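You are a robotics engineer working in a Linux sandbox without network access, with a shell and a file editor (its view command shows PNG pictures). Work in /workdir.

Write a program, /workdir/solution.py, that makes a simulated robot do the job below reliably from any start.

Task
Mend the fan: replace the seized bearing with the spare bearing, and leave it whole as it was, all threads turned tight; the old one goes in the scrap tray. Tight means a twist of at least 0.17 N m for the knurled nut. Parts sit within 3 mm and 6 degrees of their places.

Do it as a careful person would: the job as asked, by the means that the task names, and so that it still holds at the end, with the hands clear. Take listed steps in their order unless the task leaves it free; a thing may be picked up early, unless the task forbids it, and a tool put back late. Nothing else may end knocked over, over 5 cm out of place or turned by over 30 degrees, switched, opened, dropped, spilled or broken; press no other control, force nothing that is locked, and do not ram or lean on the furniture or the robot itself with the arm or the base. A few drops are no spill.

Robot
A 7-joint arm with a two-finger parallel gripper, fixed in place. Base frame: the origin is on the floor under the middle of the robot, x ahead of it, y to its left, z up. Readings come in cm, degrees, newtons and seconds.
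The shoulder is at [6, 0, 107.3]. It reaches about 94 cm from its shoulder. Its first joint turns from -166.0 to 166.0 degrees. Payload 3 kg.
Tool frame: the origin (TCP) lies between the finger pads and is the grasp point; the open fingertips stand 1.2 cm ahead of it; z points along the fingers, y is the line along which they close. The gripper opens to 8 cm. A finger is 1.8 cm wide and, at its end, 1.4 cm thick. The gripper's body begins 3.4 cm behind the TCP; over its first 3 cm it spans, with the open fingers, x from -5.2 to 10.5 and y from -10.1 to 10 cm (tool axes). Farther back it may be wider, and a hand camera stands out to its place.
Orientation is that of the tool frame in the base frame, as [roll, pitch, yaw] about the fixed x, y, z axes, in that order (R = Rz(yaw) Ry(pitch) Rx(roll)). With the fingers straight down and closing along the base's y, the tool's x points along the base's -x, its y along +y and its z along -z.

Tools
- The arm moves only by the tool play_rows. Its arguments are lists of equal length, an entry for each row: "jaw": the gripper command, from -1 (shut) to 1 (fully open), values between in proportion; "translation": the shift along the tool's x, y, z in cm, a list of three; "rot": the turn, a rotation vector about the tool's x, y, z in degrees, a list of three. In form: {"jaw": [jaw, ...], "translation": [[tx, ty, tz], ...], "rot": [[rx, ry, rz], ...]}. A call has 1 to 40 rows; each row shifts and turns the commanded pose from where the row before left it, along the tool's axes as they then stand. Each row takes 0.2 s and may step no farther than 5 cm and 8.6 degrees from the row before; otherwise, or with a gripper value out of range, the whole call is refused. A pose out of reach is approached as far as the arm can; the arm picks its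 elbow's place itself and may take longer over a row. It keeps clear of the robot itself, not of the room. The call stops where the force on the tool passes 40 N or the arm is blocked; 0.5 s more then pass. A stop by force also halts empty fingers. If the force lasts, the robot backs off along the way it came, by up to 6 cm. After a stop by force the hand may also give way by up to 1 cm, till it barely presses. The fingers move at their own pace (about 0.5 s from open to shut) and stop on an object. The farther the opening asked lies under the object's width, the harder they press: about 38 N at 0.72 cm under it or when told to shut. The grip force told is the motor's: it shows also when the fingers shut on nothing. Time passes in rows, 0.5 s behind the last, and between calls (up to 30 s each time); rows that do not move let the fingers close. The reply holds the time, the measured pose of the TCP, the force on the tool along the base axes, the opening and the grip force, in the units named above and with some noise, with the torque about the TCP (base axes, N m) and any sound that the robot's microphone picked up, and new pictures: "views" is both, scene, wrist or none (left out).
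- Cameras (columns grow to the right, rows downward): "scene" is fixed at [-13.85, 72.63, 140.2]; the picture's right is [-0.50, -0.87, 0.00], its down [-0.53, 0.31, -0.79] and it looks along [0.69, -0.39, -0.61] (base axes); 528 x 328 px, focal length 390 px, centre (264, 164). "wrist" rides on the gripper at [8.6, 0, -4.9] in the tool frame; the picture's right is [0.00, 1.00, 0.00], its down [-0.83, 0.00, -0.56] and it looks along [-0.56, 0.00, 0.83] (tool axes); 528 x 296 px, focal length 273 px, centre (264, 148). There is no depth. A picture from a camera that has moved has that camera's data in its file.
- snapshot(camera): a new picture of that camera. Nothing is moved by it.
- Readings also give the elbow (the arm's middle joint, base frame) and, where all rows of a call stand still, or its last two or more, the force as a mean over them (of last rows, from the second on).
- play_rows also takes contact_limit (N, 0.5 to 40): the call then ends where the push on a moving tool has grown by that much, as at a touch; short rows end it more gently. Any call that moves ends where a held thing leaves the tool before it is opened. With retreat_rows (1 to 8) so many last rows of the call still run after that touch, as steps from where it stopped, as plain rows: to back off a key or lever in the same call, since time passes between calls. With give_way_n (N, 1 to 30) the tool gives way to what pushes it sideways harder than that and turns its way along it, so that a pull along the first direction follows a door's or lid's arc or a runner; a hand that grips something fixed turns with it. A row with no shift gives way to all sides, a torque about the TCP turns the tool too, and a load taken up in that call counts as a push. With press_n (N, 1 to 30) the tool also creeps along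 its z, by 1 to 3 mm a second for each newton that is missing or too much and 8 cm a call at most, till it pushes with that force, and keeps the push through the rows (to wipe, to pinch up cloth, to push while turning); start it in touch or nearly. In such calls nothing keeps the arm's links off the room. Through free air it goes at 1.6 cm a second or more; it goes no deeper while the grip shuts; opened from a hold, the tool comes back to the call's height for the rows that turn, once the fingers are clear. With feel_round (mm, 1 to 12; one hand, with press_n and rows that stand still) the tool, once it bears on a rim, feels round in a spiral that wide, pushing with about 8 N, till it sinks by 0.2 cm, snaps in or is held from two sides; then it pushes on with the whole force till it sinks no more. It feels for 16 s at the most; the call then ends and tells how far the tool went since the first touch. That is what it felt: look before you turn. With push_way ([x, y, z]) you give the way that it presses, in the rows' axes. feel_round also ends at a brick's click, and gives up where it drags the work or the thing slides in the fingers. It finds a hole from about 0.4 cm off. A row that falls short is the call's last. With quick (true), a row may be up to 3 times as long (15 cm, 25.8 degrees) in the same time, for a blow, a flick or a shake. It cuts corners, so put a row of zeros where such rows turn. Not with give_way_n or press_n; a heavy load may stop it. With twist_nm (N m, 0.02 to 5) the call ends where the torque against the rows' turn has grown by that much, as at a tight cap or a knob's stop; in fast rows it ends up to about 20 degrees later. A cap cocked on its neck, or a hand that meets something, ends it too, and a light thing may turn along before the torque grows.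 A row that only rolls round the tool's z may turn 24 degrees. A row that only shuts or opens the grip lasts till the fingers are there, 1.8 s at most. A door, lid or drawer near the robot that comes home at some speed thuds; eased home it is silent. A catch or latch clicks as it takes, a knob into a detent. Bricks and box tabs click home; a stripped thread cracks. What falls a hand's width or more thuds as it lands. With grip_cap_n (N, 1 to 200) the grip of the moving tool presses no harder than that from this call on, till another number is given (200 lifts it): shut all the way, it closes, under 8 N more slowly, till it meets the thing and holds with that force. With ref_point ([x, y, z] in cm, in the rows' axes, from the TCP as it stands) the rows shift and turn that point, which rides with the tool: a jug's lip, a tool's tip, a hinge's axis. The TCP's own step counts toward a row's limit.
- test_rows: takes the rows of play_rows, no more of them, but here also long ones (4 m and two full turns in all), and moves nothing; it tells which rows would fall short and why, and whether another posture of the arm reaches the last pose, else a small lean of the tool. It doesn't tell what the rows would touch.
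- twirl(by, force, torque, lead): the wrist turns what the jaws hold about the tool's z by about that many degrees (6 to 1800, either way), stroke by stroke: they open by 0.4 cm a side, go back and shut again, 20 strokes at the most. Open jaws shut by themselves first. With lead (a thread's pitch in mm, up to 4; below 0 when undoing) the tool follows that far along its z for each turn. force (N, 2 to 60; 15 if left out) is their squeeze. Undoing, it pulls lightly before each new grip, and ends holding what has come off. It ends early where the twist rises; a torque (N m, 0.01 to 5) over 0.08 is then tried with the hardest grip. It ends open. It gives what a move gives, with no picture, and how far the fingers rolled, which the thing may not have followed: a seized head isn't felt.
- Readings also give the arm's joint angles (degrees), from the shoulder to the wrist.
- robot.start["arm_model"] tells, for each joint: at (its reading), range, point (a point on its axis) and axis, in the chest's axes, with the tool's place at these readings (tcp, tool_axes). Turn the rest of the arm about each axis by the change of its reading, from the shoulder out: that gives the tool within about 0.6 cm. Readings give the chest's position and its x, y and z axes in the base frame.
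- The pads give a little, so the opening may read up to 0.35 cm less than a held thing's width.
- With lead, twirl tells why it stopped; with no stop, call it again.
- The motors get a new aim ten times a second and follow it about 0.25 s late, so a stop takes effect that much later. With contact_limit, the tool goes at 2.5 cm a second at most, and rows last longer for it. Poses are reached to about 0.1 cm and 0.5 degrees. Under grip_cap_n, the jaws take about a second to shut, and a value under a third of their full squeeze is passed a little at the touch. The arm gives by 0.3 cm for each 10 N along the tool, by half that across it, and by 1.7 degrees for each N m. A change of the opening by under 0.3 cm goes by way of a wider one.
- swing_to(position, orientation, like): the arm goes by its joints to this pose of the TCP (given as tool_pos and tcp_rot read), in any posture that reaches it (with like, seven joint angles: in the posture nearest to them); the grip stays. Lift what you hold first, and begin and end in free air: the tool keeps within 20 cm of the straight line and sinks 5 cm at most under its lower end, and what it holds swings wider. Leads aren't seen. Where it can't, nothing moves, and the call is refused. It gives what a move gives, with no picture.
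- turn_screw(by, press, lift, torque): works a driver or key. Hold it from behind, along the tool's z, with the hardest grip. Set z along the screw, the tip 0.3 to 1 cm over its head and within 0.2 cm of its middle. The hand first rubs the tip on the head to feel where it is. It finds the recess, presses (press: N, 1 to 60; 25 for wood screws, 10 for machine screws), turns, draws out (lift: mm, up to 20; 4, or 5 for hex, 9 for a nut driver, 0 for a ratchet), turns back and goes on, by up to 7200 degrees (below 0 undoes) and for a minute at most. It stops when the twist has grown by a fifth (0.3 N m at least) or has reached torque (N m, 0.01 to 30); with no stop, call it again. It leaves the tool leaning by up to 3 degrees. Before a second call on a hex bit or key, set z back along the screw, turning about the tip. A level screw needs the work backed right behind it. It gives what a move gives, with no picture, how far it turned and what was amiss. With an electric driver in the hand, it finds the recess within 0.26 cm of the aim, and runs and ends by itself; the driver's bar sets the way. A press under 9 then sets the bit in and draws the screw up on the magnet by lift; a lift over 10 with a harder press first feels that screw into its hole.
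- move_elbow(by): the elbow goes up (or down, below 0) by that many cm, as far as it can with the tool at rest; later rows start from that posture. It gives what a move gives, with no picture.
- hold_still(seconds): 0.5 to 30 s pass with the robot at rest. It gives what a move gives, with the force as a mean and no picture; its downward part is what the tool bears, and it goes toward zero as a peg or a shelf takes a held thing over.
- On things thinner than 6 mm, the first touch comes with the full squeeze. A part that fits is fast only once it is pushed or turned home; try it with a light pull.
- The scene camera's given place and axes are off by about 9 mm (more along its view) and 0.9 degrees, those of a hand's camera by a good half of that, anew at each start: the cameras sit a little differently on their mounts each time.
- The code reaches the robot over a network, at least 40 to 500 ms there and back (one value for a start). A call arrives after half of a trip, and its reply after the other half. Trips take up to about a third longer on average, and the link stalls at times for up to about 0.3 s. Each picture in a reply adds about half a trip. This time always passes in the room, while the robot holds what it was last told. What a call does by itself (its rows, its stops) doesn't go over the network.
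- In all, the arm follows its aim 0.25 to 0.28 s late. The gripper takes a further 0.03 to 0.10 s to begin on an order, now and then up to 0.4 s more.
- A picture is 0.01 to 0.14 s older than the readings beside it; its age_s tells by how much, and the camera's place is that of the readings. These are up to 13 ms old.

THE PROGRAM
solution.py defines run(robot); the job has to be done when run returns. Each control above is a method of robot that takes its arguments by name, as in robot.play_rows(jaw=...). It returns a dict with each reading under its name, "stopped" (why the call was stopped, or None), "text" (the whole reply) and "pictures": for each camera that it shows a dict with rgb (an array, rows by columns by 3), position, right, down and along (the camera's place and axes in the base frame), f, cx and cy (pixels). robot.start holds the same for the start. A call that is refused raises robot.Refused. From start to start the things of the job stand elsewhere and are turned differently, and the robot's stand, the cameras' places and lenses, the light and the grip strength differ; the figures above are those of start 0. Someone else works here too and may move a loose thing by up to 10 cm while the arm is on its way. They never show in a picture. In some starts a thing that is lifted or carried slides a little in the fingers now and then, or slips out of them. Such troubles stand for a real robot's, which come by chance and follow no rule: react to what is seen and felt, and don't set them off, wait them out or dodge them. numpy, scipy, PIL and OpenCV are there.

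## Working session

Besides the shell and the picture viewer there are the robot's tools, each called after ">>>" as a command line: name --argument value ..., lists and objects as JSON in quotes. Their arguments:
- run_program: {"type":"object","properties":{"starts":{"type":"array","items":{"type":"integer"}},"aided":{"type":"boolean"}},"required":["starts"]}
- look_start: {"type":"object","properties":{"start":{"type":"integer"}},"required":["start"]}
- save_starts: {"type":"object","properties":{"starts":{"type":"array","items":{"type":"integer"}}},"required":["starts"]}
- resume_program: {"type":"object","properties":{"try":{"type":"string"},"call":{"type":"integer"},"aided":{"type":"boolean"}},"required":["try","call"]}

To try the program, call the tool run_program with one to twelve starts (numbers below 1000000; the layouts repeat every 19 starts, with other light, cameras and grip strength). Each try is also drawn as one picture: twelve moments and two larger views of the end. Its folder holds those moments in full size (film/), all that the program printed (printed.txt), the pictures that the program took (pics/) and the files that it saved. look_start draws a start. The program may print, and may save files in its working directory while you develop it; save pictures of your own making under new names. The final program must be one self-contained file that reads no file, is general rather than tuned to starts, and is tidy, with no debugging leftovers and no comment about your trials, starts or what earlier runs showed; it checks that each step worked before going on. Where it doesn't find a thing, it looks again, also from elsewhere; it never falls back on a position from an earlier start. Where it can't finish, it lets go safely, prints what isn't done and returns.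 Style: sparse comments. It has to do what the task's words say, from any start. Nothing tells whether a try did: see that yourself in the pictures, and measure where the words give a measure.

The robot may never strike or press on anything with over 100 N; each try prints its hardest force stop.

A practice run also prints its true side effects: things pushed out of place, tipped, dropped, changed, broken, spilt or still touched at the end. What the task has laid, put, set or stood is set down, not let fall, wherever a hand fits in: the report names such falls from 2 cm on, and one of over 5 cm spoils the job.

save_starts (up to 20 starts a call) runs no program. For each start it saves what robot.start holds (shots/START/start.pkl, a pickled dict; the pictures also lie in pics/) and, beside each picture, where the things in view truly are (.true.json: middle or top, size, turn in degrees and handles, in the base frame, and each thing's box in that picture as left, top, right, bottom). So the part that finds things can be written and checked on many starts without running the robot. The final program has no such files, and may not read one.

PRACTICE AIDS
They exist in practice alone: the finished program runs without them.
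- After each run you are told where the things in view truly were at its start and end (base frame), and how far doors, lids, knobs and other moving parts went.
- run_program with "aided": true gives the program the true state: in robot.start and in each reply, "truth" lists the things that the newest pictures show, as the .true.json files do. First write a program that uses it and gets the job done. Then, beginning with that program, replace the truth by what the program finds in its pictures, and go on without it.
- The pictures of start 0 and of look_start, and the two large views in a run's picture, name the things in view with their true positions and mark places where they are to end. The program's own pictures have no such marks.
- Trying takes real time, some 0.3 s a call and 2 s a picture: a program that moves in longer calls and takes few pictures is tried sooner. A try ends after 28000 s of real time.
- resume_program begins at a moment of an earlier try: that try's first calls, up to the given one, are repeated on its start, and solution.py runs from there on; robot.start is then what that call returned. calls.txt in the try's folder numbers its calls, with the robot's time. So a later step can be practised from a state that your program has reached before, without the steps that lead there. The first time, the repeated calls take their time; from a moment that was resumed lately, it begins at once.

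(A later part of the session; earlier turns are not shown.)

View /workdir/v/a.png

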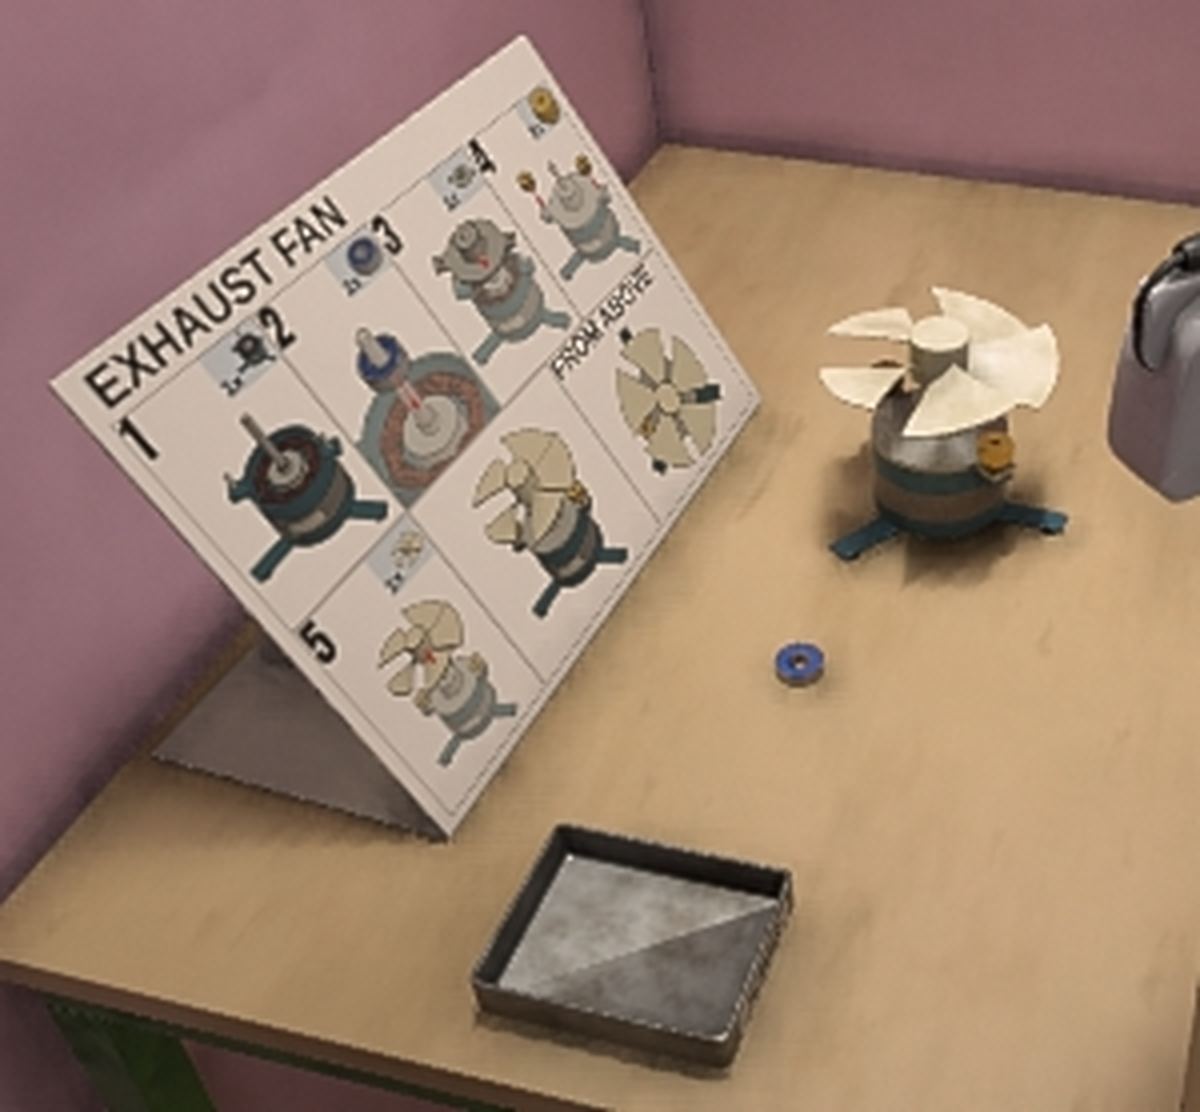

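View /workdir/v/scenes.png

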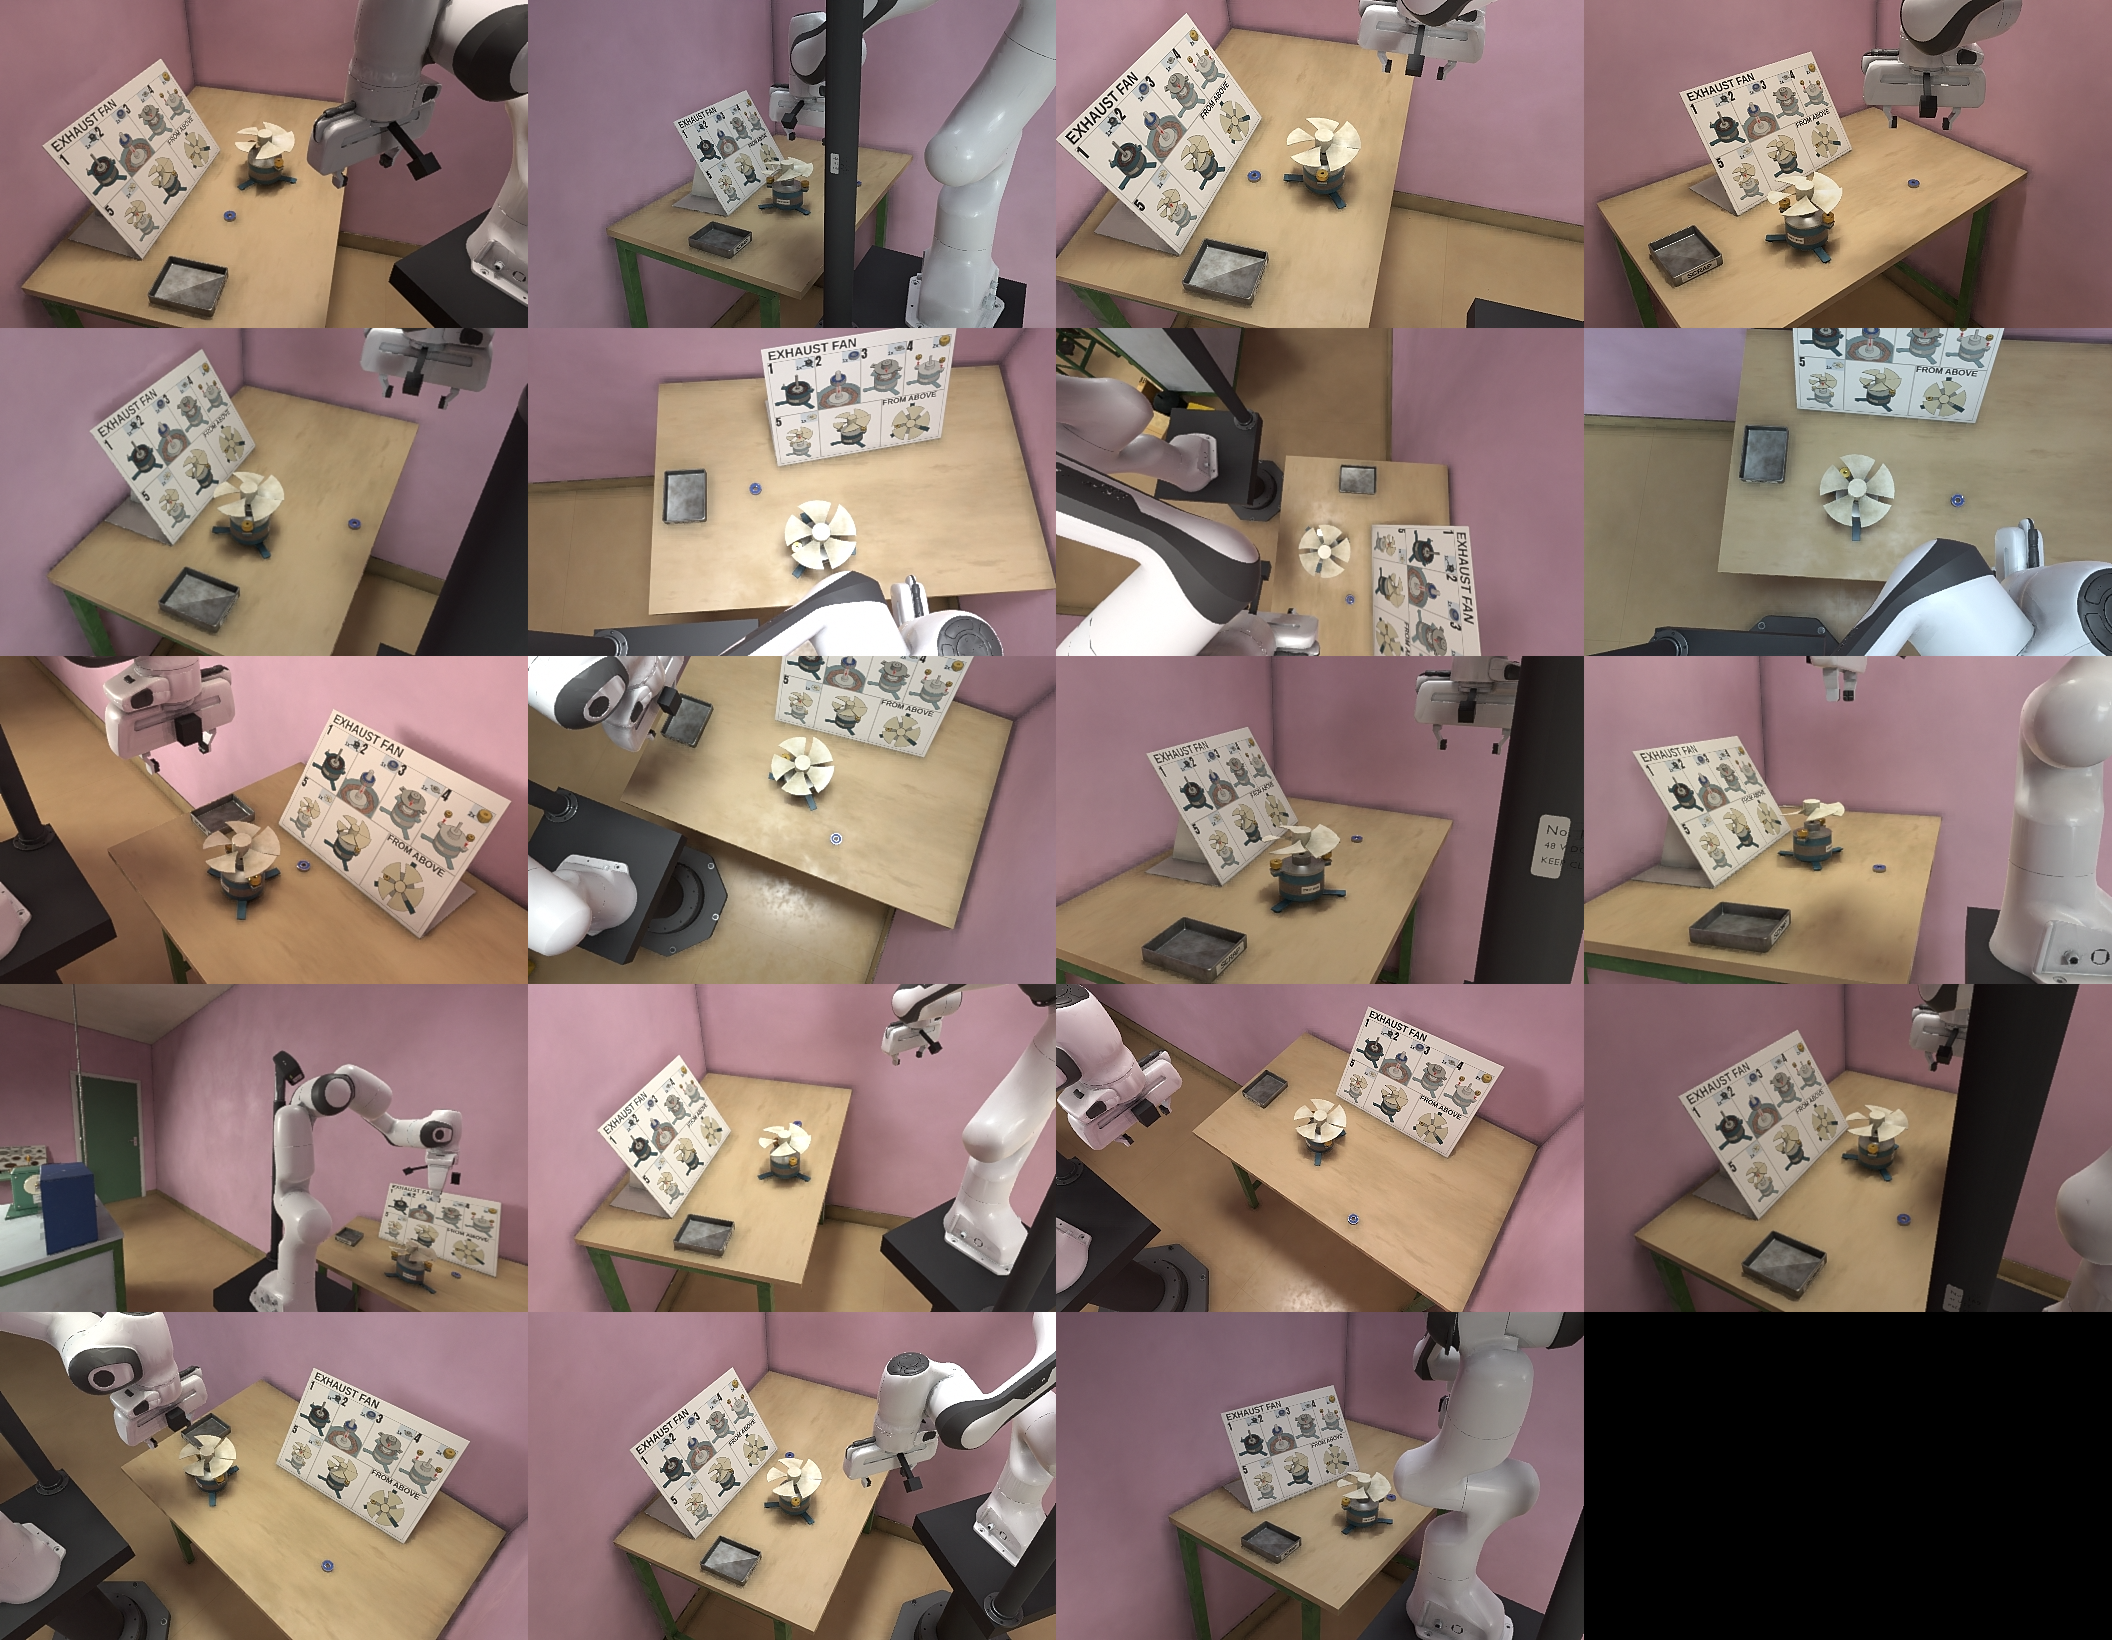

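View /workdir/v/wrists.png

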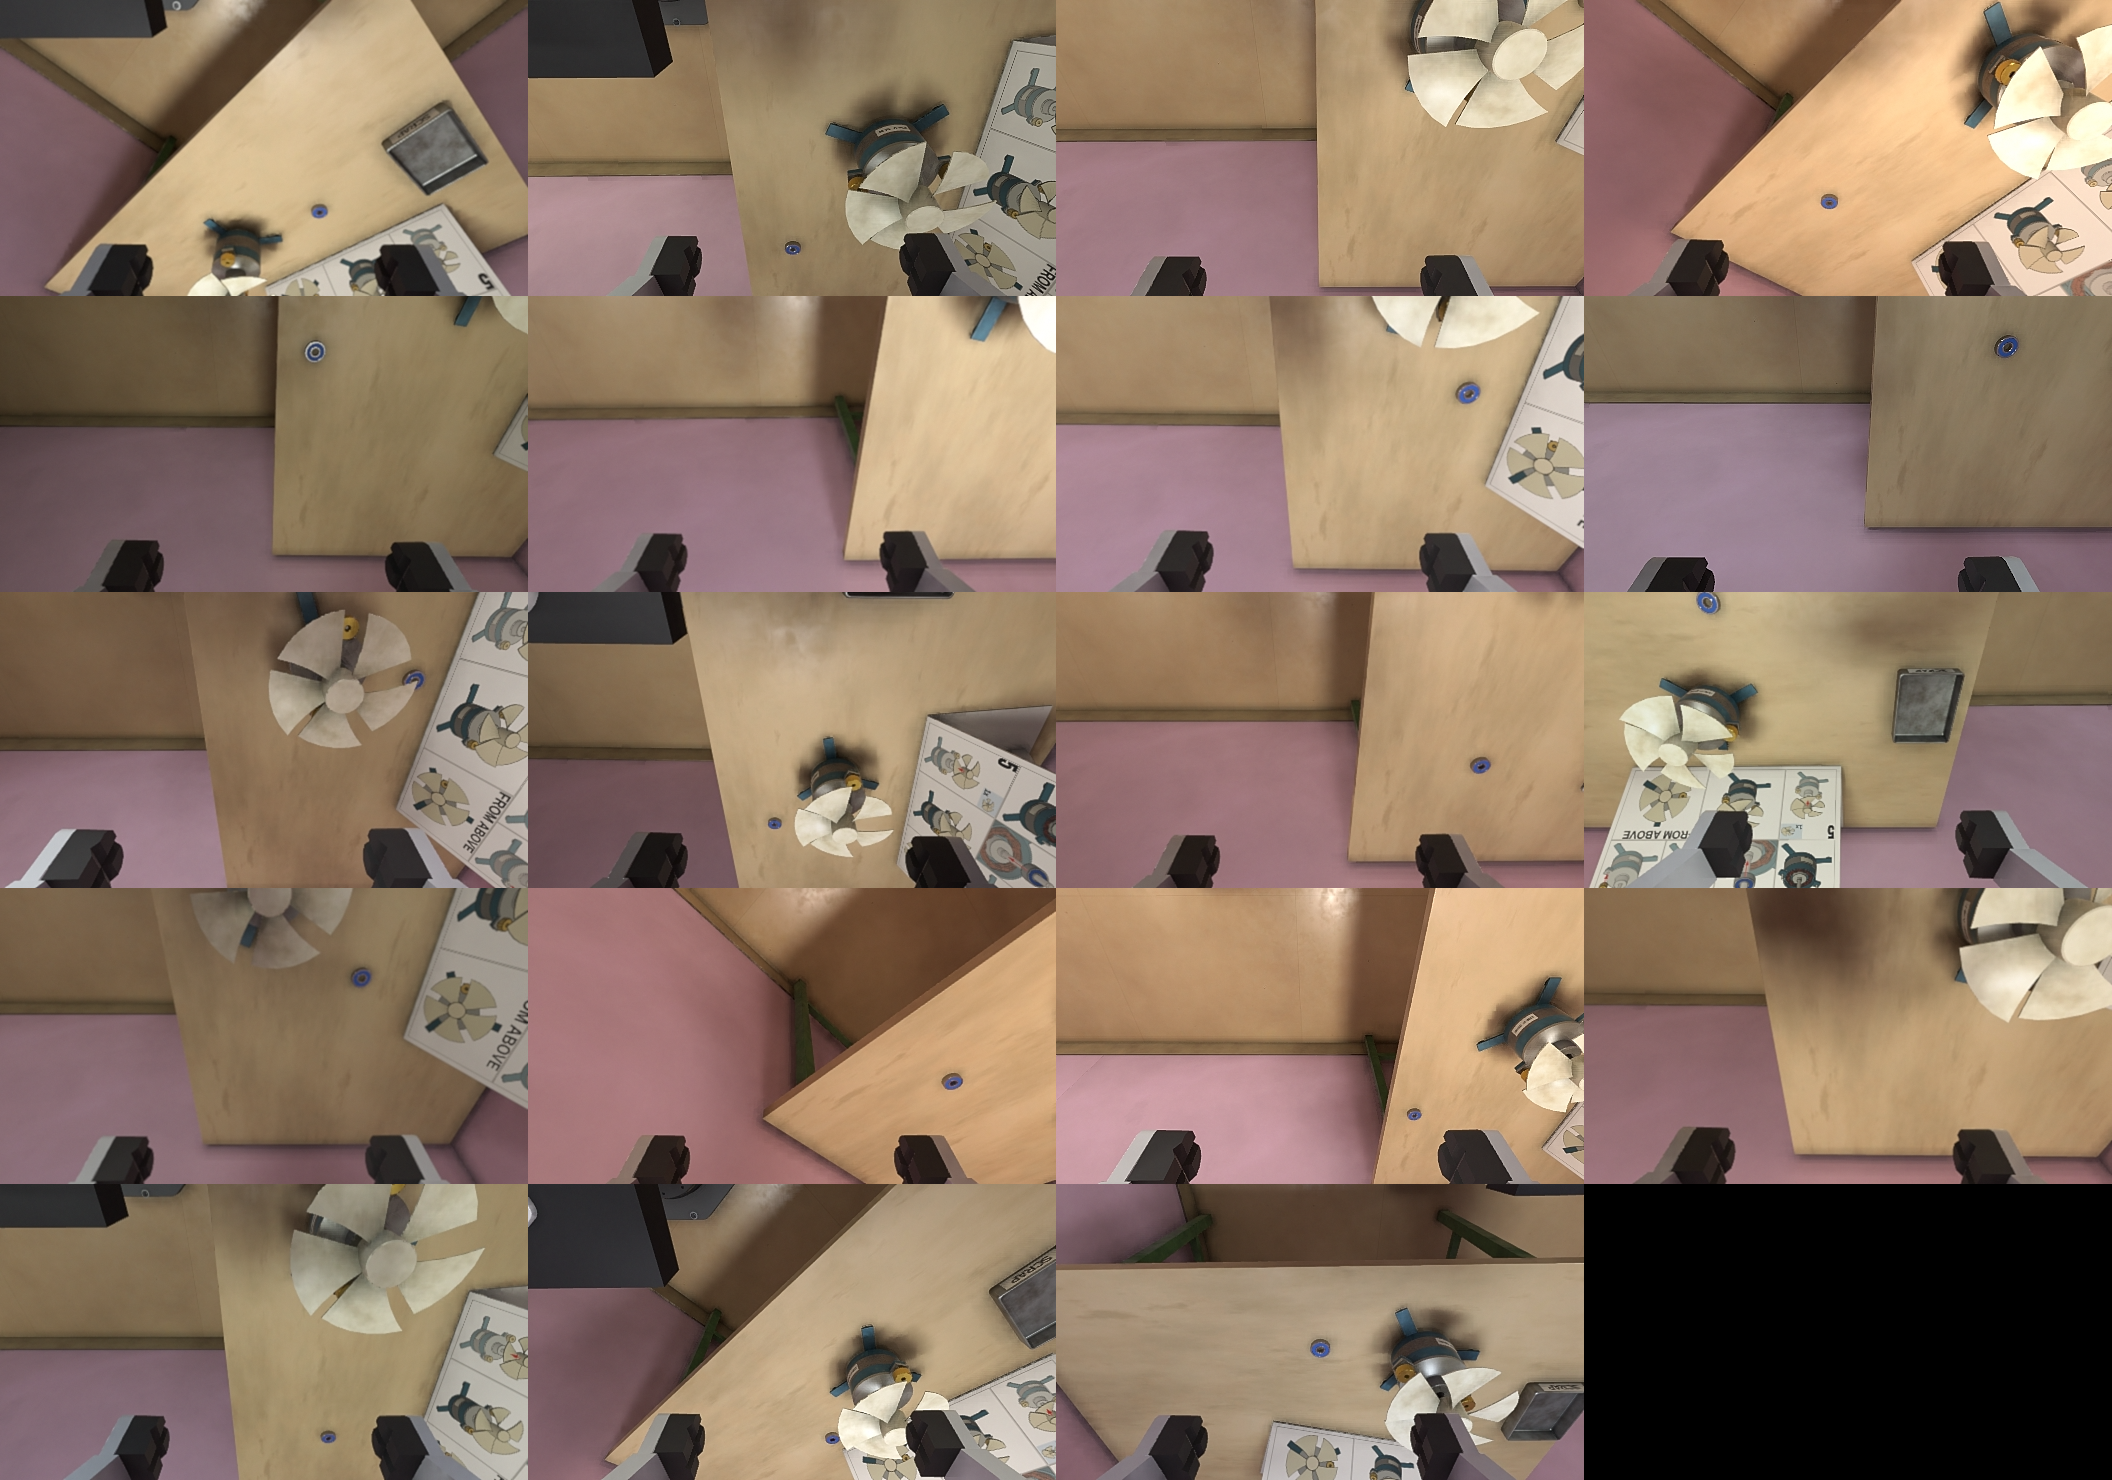

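```bash
cd /workdir; python3 -c "
import json,pickle,numpy as np
from scipy.spatial.transform import Rotation as Ro
np.set_printoptions(precision=3,suppress=True)
for i in range(19):
    s=pickle.load(open(f'shots/{i}/start.pkl','rb'))
    R=Ro.from_euler('xyz',s['tcp_rot'],degrees=True).as_matrix(); p=np.array(s['tool_pos']); c=s['pictures']['wrist']
    print(i,R.T@(c['position']-p),R.T@c['right'],R.T@c['along'],c['f'],c['cx'],c['cy'],c['age_s'])
"
cat > solution.py <<'EOF'
import numpy as np, pickle
from scipy.spatial.transform import Rotation as Ro

def pose(r):
    return np.array(r['tool_pos'],float), Ro.from_euler('xyz',r['tcp_rot'],degrees=True).as_matrix()

class A:
    def __init__(s,robot):
        s.robot=robot; s.r=robot.start; s.p,s.R=pose(s.r); s.jaw=1.0
    def go(s,p,R,views='none',step=4.0,**k):
        p=np.array(p,float)
        rv=Ro.from_matrix(s.R.T@R).as_rotvec()
        n=int(max(1,np.ceil(np.linalg.norm(p-s.p)/step),np.ceil(np.degrees(np.linalg.norm(rv))/8)))
        T=[];Q=[];Rc=s.R
        for i in range(n):
            T.append((Rc.T@(p-s.p)/n).tolist());Q.append(np.degrees(rv/n).tolist());Rc=Rc@Ro.from_rotvec(rv/n).as_matrix()
        T+= [[0,0,0]]*2;Q+=[[0,0,0]]*2
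        s.r=s.robot.play_rows(jaw=[s.jaw]*len(T),translation=T,rot=Q,views=views,**k)
        s.p,s.R=p,R
        print(s.r['text']); print('want',p)
        return s.r

def down(yaw):
    a=np.radians(yaw); x=np.array([np.cos(a),np.sin(a),0]); z=np.array([0,0,-1.]); return np.c_[x,np.cross(z,x),z]

def run(robot):
    a=A(robot)
    print(robot.start['truth'])
    c=np.array([55.3,30,0.])
    a.go([40,35,108],down(180+45),'both')
    a.go([52,46,104],down(180+45),'wrist')
    a.go([45,53,104],down(180+45),'wrist')
    a.go([55,30,104],down(180),'wrist')
    a.go([55,30,94],down(180),'wrist')
    a.go([55,30,94],down(180+60),'wrist')
    a.go([55,30,94],down(180-60),'wrist')
    a.go([45,29,90],down(180),'both')
    a.go([43,29,84],down(180),'both')
    print(a.r['truth'])
EOF
```

```text
0 [ 8.48  0.01 -4.95] [ 0.     1.    -0.001] [-0.564  0.001  0.826] 273.3 264.0 148.0 0.042
1 [ 8.52  0.06 -4.93] [0.002 1.    0.001] [-0.563 -0.     0.827] 273.3 264.0 148.0 0.019
2 [ 8.69 -0.06 -4.92] [-0.001  1.     0.002] [-0.562 -0.002  0.827] 273.3 264.0 148.0 0.019
3 [ 8.52 -0.15 -4.94] [-0.  1.  0.] [-0.562 -0.001  0.827] 273.3 264.0 148.0 0.026
4 [ 8.54  0.11 -4.93] [0.002 1.    0.   ] [-0.563  0.001  0.826] 273.3 264.0 148.0 0.041
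5 [ 8.12  0.08 -4.42] [-0.     1.     0.001] [-0.563 -0.001  0.826] 273.3 264.0 148.0 0.015
6 [ 8.54  0.15 -4.93] [0.001 1.    0.001] [-0.564  0.     0.826] 273.3 264.0 148.0 0.042
7 [ 8.49   0.035 -4.94 ] [-0.001  1.     0.   ] [-0.563 -0.     0.827] 273.3 264.0 148.0 0.032
8 [ 8.72  0.04 -4.95] [0.001 1.    0.001] [-0.564 -0.001  0.826] 273.3 264.0 148.0 0.023
9 [ 8.51 -0.05 -4.92] [-0.001  1.    -0.001] [-0.562  0.001  0.827] 273.3 264.0 148.0 0.051
10 [ 8.57  0.11 -4.93] [ 0.     1.    -0.001] [-0.562  0.001  0.827] 273.3 264.0 148.0 0.035
11 [ 8.49 -0.06 -4.94] [-0.  1.  0.] [-0.562 -0.     0.827] 273.3 264.0 148.0 0.053
12 [ 8.7   0.07 -4.91] [0.002 1.    0.001] [-0.562 -0.     0.827] 273.3 264.0 148.0 0.049
13 [ 8.61 -0.09 -4.94] [0.    1.    0.001] [-0.563 -0.001  0.827] 273.3 264.0 148.0 0.019
14 [ 8.57  0.13 -4.92] [ 0.002  1.    -0.   ] [-0.562  0.002  0.827] 273.3 264.0 148.0 0.105
15 [ 8.57 -0.17 -4.91] [0.001 1.    0.001] [-0.562  0.     0.827] 273.3 264.0 148.0 0.034
16 [ 8.64 -0.11 -4.93] [-0.     1.     0.002] [-0.563 -0.002  0.827] 273.3 264.0 148.0 0.116
17 [ 8.46  0.06 -4.94] [0. 1. 0.] [-0.562 -0.     0.827] 273.3 264.0 148.0 0.042
18 [ 8.64 -0.11 -4.91] [ 0.002  1.    -0.001] [-0.561  0.002  0.827] 273.3 264.0 148.0 0.048
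```

>>> run_program --starts '[0]' --aided true

```text
start 0: the program ran to its end; ended at 22 s after 9 calls; force stops 0; side effects: none; picture: runs/002_start0/film.png
truly, at the start (base frame, cm): exhaust fan motor middle [55.0, 31.8, 80.3], turned 10.0 degrees; end shield middle [55.3, 30.0, 81.5], turned 10.0 degrees; spare bearing middle [46.1, 45.2, 74.4], turned 171.0 degrees; knurled nut middle [50.1, 29.1, 81.4], turned 10.0 degrees; fan impeller middle [55.3, 30.0, 86.2], turned 10.0 degrees; tray top [32.5, 60.8, 74.4], turned -45.0 degrees; scrap tray middle [32.5, 60.8, 75.2], turned -45.0 degrees
truly, at the end (base frame, cm): exhaust fan motor middle [55.0, 31.8, 80.3], turned 10.0 degrees; end shield middle [55.3, 30.0, 81.5], turned 10.0 degrees; spare bearing middle [46.1, 45.2, 74.4], turned 171.0 degrees; knurled nut middle [50.1, 29.1, 81.4], turned 10.0 degrees; fan impeller middle [55.3, 30.0, 86.2], turned 10.0 degrees; tray top [32.5, 60.8, 74.4], turned -45.0 degrees; scrap tray middle [32.5, 60.8, 75.2], turned -45.0 degrees; fan leaflet middle [65.2, 57.4, 87.3], turned -49.0 degrees
.0, 107.3]
chest axes: [[1.0, 0.0, 0.0], [0.0, 1.0, 0.0], [0.0, 0.0, 1.0]]
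want [55. 30. 94.]
time: 17.4
tool_pos: [55.0, 30.03, 94.04]
tcp_rot: [179.9, 0.1, 120.0]
wrist_force: [0.6, -0.2, 0.1]
mean force: [-0.17, -0.08, 0.01]
moment: [0.0, 0.01, 0.0]
grip_width: 8.0
grasp_force: 0.1
joint angles: [71.3, 18.3, -41.1, 120.6, 16.4, 46.5, 80.4]
elbow: [16.17, 13.5, 135.35]
joints allow a turn about the tool's z of: [60.0, -300.0]
chest position: [0.01, -0.0, 107.3]
chest axes: [[1.0, 0.0, 0.0], [0.0, 1.0, 0.0], [0.0, 0.0, 1.0]]
want [55. 30. 94.]
time: 20.2
tool_pos: [44.86, 29.05, 89.98]
tcp_rot: [-179.9, 0.1, 179.8]
wrist_force: [0.2, 1.3, -0.5]
mean force: [-0.12, -0.13, -0.18]
moment: [-0.03, -0.06, 0.0]
grip_width: 8.0
grasp_force: 0.1
joint angles: [69.4, 6.9, -32.1, 140.2, 6.2, 34.1, 32.6]
elbow: [14.16, 8.6, 137.79]
joints allow a turn about the tool's z of: [90.0, -240.0]
chest position: [0.01, -0.0, 107.3]
chest axes: [[1.0, 0.0, 0.0], [0.0, 1.0, 0.0], [0.0, 0.0, 1.0]]
want [45. 29. 90.]
time: 21.8
tool_pos: [42.76, 28.91, 84.07]
tcp_rot: [-179.9, 0.1, 179.8]
wrist_force: [0.3, 0.0, 0.1]
mean force: [0.21, 0.38, -0.51]
moment: [0.0, -0.03, -0.02]
grip_width: 8.0
grasp_force: 0.0
joint angles: [70.8, 14.4, -30.2, 143.2, 16.7, 25.2, 26.5]
elbow: [14.57, 12.64, 136.37]
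joints allow a turn about the tool's z of: [120.0, -250.0]
chest position: [0.01, -0.0, 107.3]
chest axes: [[1.0, 0.0, 0.0], [0.0, 1.0, 0.0], [0.0, 0.0, 1.0]]
want [43. 29. 84.]
[{'name': 'exhaust fan motor', 'centre': [55.0, 31.8, 80.3], 'size': [16.1, 14.0, 12.6], 'yaw': 10.0, 'tilt': 0, 'foot_top_z': [74.0, 86.6]}, {'name': 'end shield', 'centre': [55.3, 30.0, 81.5], 'size': [12.6, 9.0, 2.6], 'yaw': 10.0, 'tilt': 0, 'foot_top_z': [80.2, 82.8]}, {'name': 'spare bearing', 'centre': [46.1, 45.2, 74.4], 'size': [3.0, 3.0, 0.9], 'yaw': 171.0, 'tilt': 0, 'foot_top_z': [74.0, 74.9]}, {'name': 'knurled nut', 'centre': [50.1, 29.1, 81.4], 'size': [2.3, 2.3, 1.7], 'yaw': 10.0, 'tilt': 0, 'foot_top_z': [80.6, 82.3]}, {'name': 'fan impeller', 'centre': [55.3, 30.0, 86.2], 'size': [15.0, 14.9, 3.2], 'yaw': 10.0, 'tilt': 0, 'foot_top_z': [84.6, 87.8]}, {'name': 'tray', 'top': [32.5, 60.8, 74.4], 'size': [9.4, 12.4], 'yaw': -45.0}, {'name': 'scrap tray', 'centre': [32.5, 60.8, 75.2], 'size': [10.0, 13.0, 2.5], 'yaw': -45.0, 'tilt': 0, 'foot_top_z': [74.0, 76.5]}, {'name': 'fan leaflet', 'centre': [65.2, 57.4, 87.3], 'size': [42.0, 19.3, 26.5], 'yaw': -49.0, 'tilt': 0, 'foot_top_z': [74.0, 100.5]}]
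```

```bash
cd /workdir; ls -R runs/002_start0; cat runs/002_start0/calls.txt; head -c 3000 runs/002_start0/printed.txt; cat > sheet.py <<'EOF'
import sys,glob
from PIL import Image, ImageDraw
def sheet(files,out,cols=3,scale=1.0,crop=None):
    ims=[]
    for f in files:
        im=Image.open(f).convert('RGB')
        if crop: im=im.crop(crop)
        if scale!=1: im=im.resize((int(im.width*scale),int(im.height*scale)),Image.LANCZOS)
        ImageDraw.Draw(im).text((3,3),'/'.join(f.split('/')[-3::2]),fill=(255,255,0))
        ims.append(im)
    w=max(i.width for i in ims);h=max(i.height for i in ims)
    W=Image.new('RGB',(w*cols,h*((len(ims)+cols-1)//cols)))
    for k,im in enumerate(ims): W.paste(im,((k%cols)*w,(k//cols)*h))
    W.save(out)
if __name__=='__main__':
    sheet(sys.argv[4:],sys.argv[1],int(sys.argv[2]),float(sys.argv[3]))
EOF
python3 sheet.py v/a.png 2 1.8 runs/002_start0/pics/*wrist.png
```

```text
runs/002_start0:
calls.txt
film
film.png
pics
printed.txt
solution.py

runs/002_start0/film:
00_0s.png
01_2s.png
02_2s.png
03_9s.png
04_9s.png
05_18s.png
06_18s.png
07_20s.png
08_20s.png
09_22s.png
10_22s.png
11_22s.png

runs/002_start0/pics:
000_scene.json
000_scene.png
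000_wrist.json
000_wrist.png
001_scene.json
001_scene.png
001_wrist.json
001_wrist.png
002_wrist.json
002_wrist.png
003_wrist.json
003_wrist.png
004_wrist.json
004_wrist.png
006_wrist.json
006_wrist.png
007_wrist.json
007_wrist.png
008_wrist.json
008_wrist.png
010_scene.json
010_scene.png
010_wrist.json
010_wrist.png
011_scene.json
011_scene.png
011_wrist.json
011_wrist.png
1 2.2 s play_rows
2 4.5 s play_rows
3 6.2 s play_rows
4 8.8 s play_rows
5 10.5 s play_rows
6 13.2 s play_rows
7 17.4 s play_rows
8 20.2 s play_rows
9 21.8 s play_rows
[{'name': 'exhaust fan motor', 'centre': [55.0, 31.8, 80.3], 'size': [16.1, 14.0, 12.6], 'yaw': 10.0, 'tilt': 0, 'foot_top_z': [74.0, 86.6]}, {'name': 'end shield', 'centre': [55.3, 30.0, 81.5], 'size': [12.6, 9.0, 2.6], 'yaw': 10.0, 'tilt': 0, 'foot_top_z': [80.2, 82.8]}, {'name': 'spare bearing', 'centre': [46.1, 45.2, 74.4], 'size': [3.0, 3.0, 0.9], 'yaw': 171.0, 'tilt': 0, 'foot_top_z': [74.0, 74.9]}, {'name': 'knurled nut', 'centre': [50.1, 29.1, 81.4], 'size': [2.3, 2.3, 1.7], 'yaw': 10.0, 'tilt': 0, 'foot_top_z': [80.6, 82.3]}, {'name': 'fan impeller', 'centre': [55.3, 30.0, 86.2], 'size': [15.0, 14.9, 3.2], 'yaw': 10.0, 'tilt': 0, 'foot_top_z': [84.6, 87.8]}, {'name': 'tray', 'top': [32.5, 60.8, 74.4], 'size': [9.4, 12.4], 'yaw': -45.0}, {'name': 'scrap tray', 'centre': [32.5, 60.8, 75.2], 'size': [10.0, 13.0, 2.5], 'yaw': -45.0, 'tilt': 0, 'foot_top_z': [74.0, 76.5]}]
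time: 2.2
tool_pos: [39.86, 34.95, 107.9]
tcp_rot: [179.8, -0.1, -134.9]
wrist_force: [-0.5, -0.7, 0.1]
mean force: [0.56, 0.1, 0.19]
moment: [-0.01, 0.0, -0.01]
grip_width: 8.0
grasp_force: 0.1
joint angles: [67.3, -11.4, -20.5, 129.4, -4.3, 61.4, 4.1]
elbow: [9.18, -0.08, 140.01]
joints allow a turn about the tool's z of: [110.0, -250.0]
chest position: [0.01, -0.0, 107.3]
chest axes: [[1.0, 0.0, 0.0], [0.0, 1.0, 0.0], [0.0, 0.0, 1.0]]
want [ 40.  35. 108.]
time: 4.5
tool_pos: [52.04, 45.96, 104.0]
tcp_rot: [179.8, -0.1, -134.9]
wrist_force: [-0.7, 0.1, -0.1]
mean force: [0.21, 0.39, -0.21]
moment: [0.04, -0.01, 0.01]
grip_width: 8.0
grasp_force: 0.0
joint angles: [66.0, 20.8, -24.3, 97.0, 9.6, 64.2, -6.1]
elbow: [16.39, 15.44, 134.28]
joints allow a turn about the tool's z of: [130.0, -210.0]
chest position: [0.01, -0.0, 107.3]
chest axes: [[1.0, 0.0, 0.0], [0.0, 1.0, 0.0], [0.0, 0.0, 1.0]]
want [ 52.  46. 104.]
time: 6.2
tool_pos: [44.94, 52.97, 103.96]
tcp_rot: [180.0, -0.1, -135.0]
wrist_force: [0.4, -0.2, 0.0]
mean force: [0.11, 0.01, 0.21]
moment: [0.05, 0.0, 0.0]
grip_width: 8.0
grasp_force: 0.0
joint angles: [71.4, 21.7, -20.6, 95.2, 8.3, 64.6, 3.6]
elbow: [14.88, 16.86, 133.84]
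joints allow a turn about the tool's z of: [120.0, -220.0]
chest position: [0.01, -0.0, 107.3]
chest axes: [[1.0, 0.0, 0.0], [0.0, 1.0, 0.0], [0.0, 0.0, 1.0]]
want [ 45.  53. 104.]
time: 8.8
tool_pos: [54.98, 29.96, 103.92]
tcp_rot: [180.0, 0.2, -180.0]
wrist_force: [-0.4, 0.2, -0.6]
mean force: [0.06, -0.66, 0.16]
moment: [-0.04, -0.02, -0.02]
grip_width: 8.0
grasp_force: 0.0
joint angles: [61.8, 7.1, -31.3, 115.7, 4.3, 58.1, 28.4]
elbow: [14.88, 7.7, 137.7]
joints allow a turn about the tool's z of: [90.0, -240.0]
chest position: [0.01, -0.0, 107.3]
chest axes: [[1.0, 0.0, 0.0], [0.0, 1.0, 0.0], [0.0, 0.0, 1.0]]
want [ 55.  30. 104.]
time: 10.5
tool_pos: [55.09, 29.96, 93.83]
tcp_rot: [180.0, 0.0, 180.0]
wrist_force: [-0.2, -0.5, 0.0]
mean force: [0.33, 0.29, -0.5]
moment: [0.02, 0.03, 0.01]
grip_width: 8.0
grasp_force: 0.0
joint angles: [63.1, 16.8, -32.6, 120.6, 12.5, 45.8, 22.8]
elbow
```

View /workdir/v/a.png

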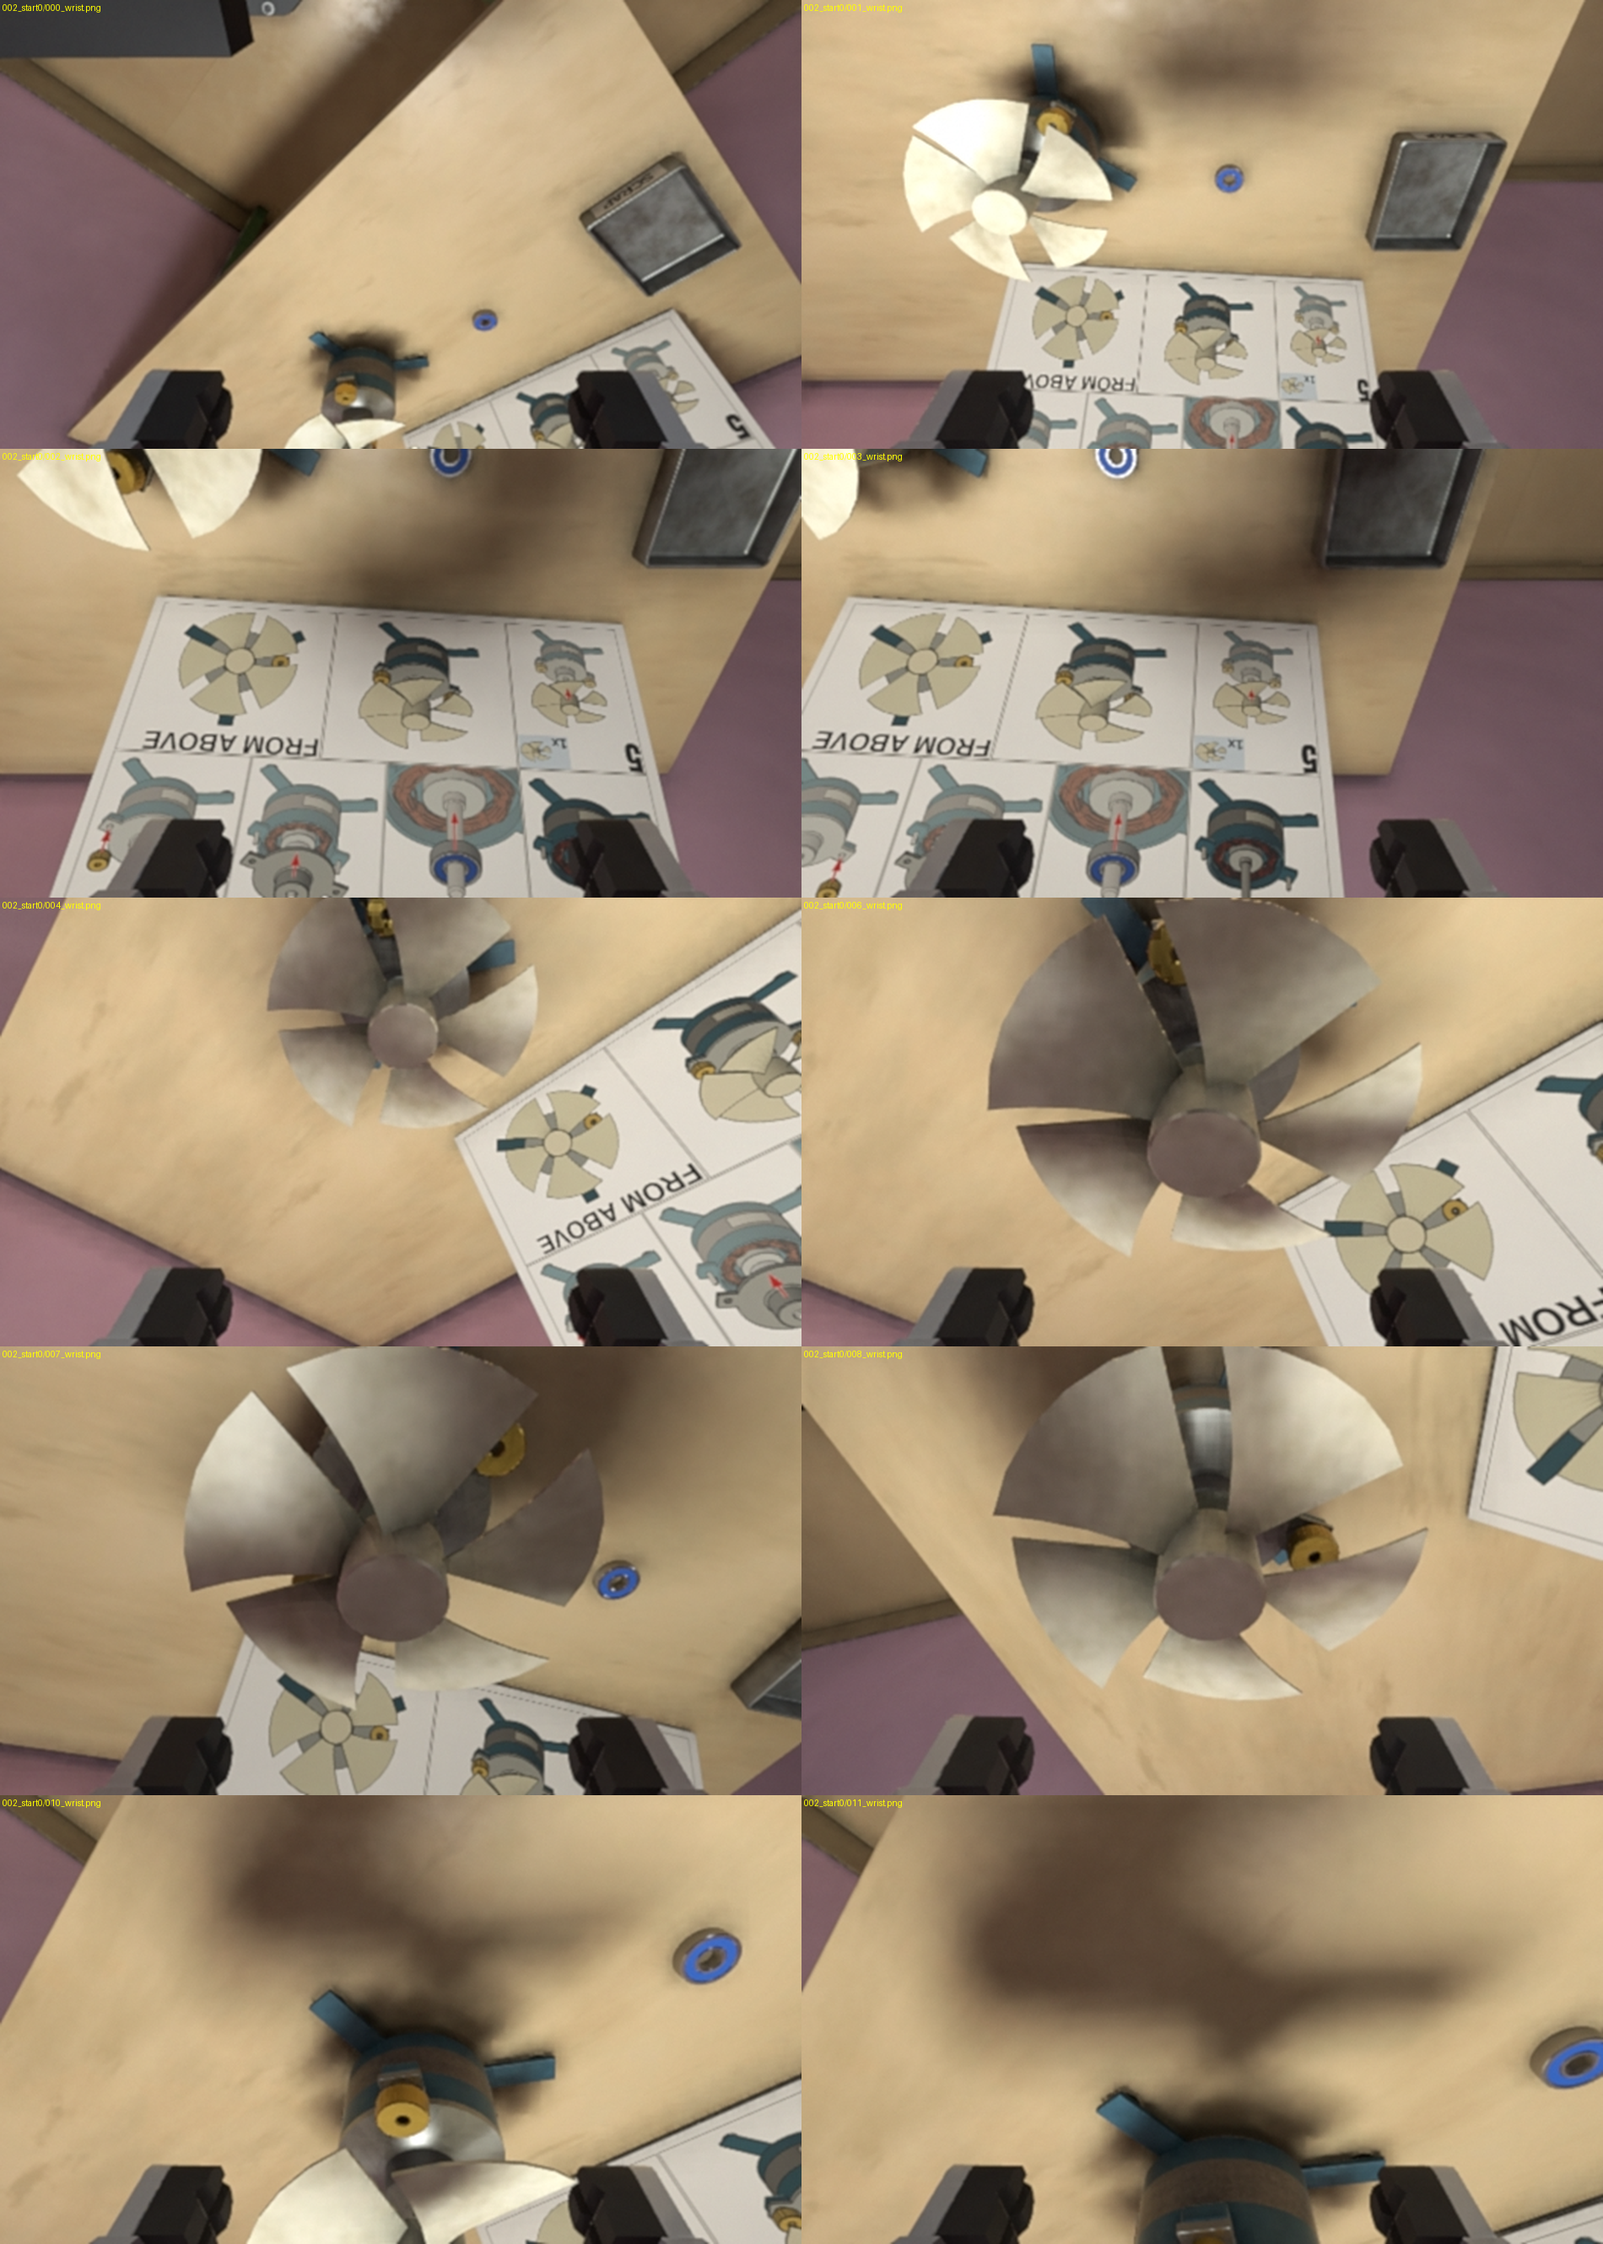

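```bash
cd /workdir; cat > lib0.py <<'EOF'
import numpy as np, pickle
from scipy.spatial.transform import Rotation as Ro
np.set_printoptions(precision=2,suppress=True,linewidth=160)

def pose(r):
    return np.array(r['tool_pos'],float), Ro.from_euler('xyz',r['tcp_rot'],degrees=True).as_matrix()
def short(r):
    drop=('joint angles','elbow','chest','joints allow')
    return ' | '.join(l for l in r['text'].split('\n') if not l.startswith(drop))
class A:
    def __init__(s,robot):
        s.robot=robot; s.r=robot.start; s.p,s.R=pose(s.r); s.jaw=1.0 if s.r['grasp_force']<3 else -1.0
        if s.jaw>0: s.jaw=s.r['grip_width']/4-1
        s.n=0
    def done(s,r,tag=''):
        s.r=r; s.n+=1; print(s.n,tag,short(r))
        if r.get('stopped'): s.p,s.R=pose(r)
        return r
    def go(s,p=None,R=None,views='none',step=4.0,rstep=8,still=2,**k):
        p=s.p if p is None else np.array(p,float); R=s.R if R is None else R
        rv=Ro.from_matrix(s.R.T@R).as_rotvec()
        n=int(max(1,np.ceil(np.linalg.norm(p-s.p)/step),np.ceil(np.degrees(np.linalg.norm(rv))/rstep)))
        T=[];Q=[];Rc=s.R
        for i in range(n):
            T.append((Rc.T@(p-s.p)/n).tolist());Q.append(np.degrees(rv/n).tolist());Rc=Rc@Ro.from_rotvec(rv/n).as_matrix()
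        T+= [[0,0,0]]*still;Q+=[[0,0,0]]*still
        s.p,s.R=p,R
        return s.done(s.robot.play_rows(jaw=[s.jaw]*len(T),translation=T,rot=Q,views=views,**k),f'go {p}')
    def dz(s,d,**k): return s.go(s.p+[0,0,d],**k)
    def grip(s,w,views='none',n=3,**k):
        s.jaw=max(-1,w/4-1)
        return s.done(s.robot.play_rows(jaw=[s.jaw]*n,translation=[[0,0,0]]*n,rot=[[0,0,0]]*n,views=views,**k),f'grip {w}')
    def cam(s,target,az,tilt,dist,views='wrist'):
        a,t=np.radians([az,tilt]); along=np.array([np.cos(a)*np.sin(t),np.sin(a)*np.sin(t),-np.cos(t)])
        right=np.array([-np.sin(a),np.cos(a),0]); dn=np.cross(along,right)
        Rc=np.c_[right,dn,along]; M=np.c_[[0,1,0],[-.8264,0,-.563],[-.563,0,.8264]]
        R=Ro.from_matrix(Rc@M.T).as_matrix(); p=np.array(target)-dist*along-R@[8.55,0,-4.93]
        return s.go(p,R,views)
    def truth(s):
        for t in s.r.get('truth',[]): print('    ',t['name'],t.get('centre'),t['size'],t['yaw'],t.get('tilt'),t.get('foot_top_z'))

def down(yaw):
    a=np.radians(yaw); x=np.array([np.cos(a),np.sin(a),0]); z=np.array([0,0,-1.]); return np.c_[x,np.cross(z,x),z]
EOF
cat > exp.py <<'EOF'
def run(robot):
    a=A(robot)
    c=np.array([55.3,30,84.])
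    a.go([30,35,104],down(180+41))
    L=np.array([65.2,57.4,87.3]); u=np.array([np.cos(np.radians(-49)),np.sin(np.radians(-49)),0]); up=np.array([.755*.588,.656*.588,.809])
    a.go([48,45,104],down(180+41))
    for du in (-11,9):
        a.cam(L+du*u+4*up,41,54,17)
    a.go([40,35,104],down(180))
    a.cam(c,0,75,22)
    a.cam(c+[0,0,1],0,86,22)
    a.go([40,30,100],down(180))
EOF
cat lib0.py exp.py > solution.py
```

```text
(no output)
```

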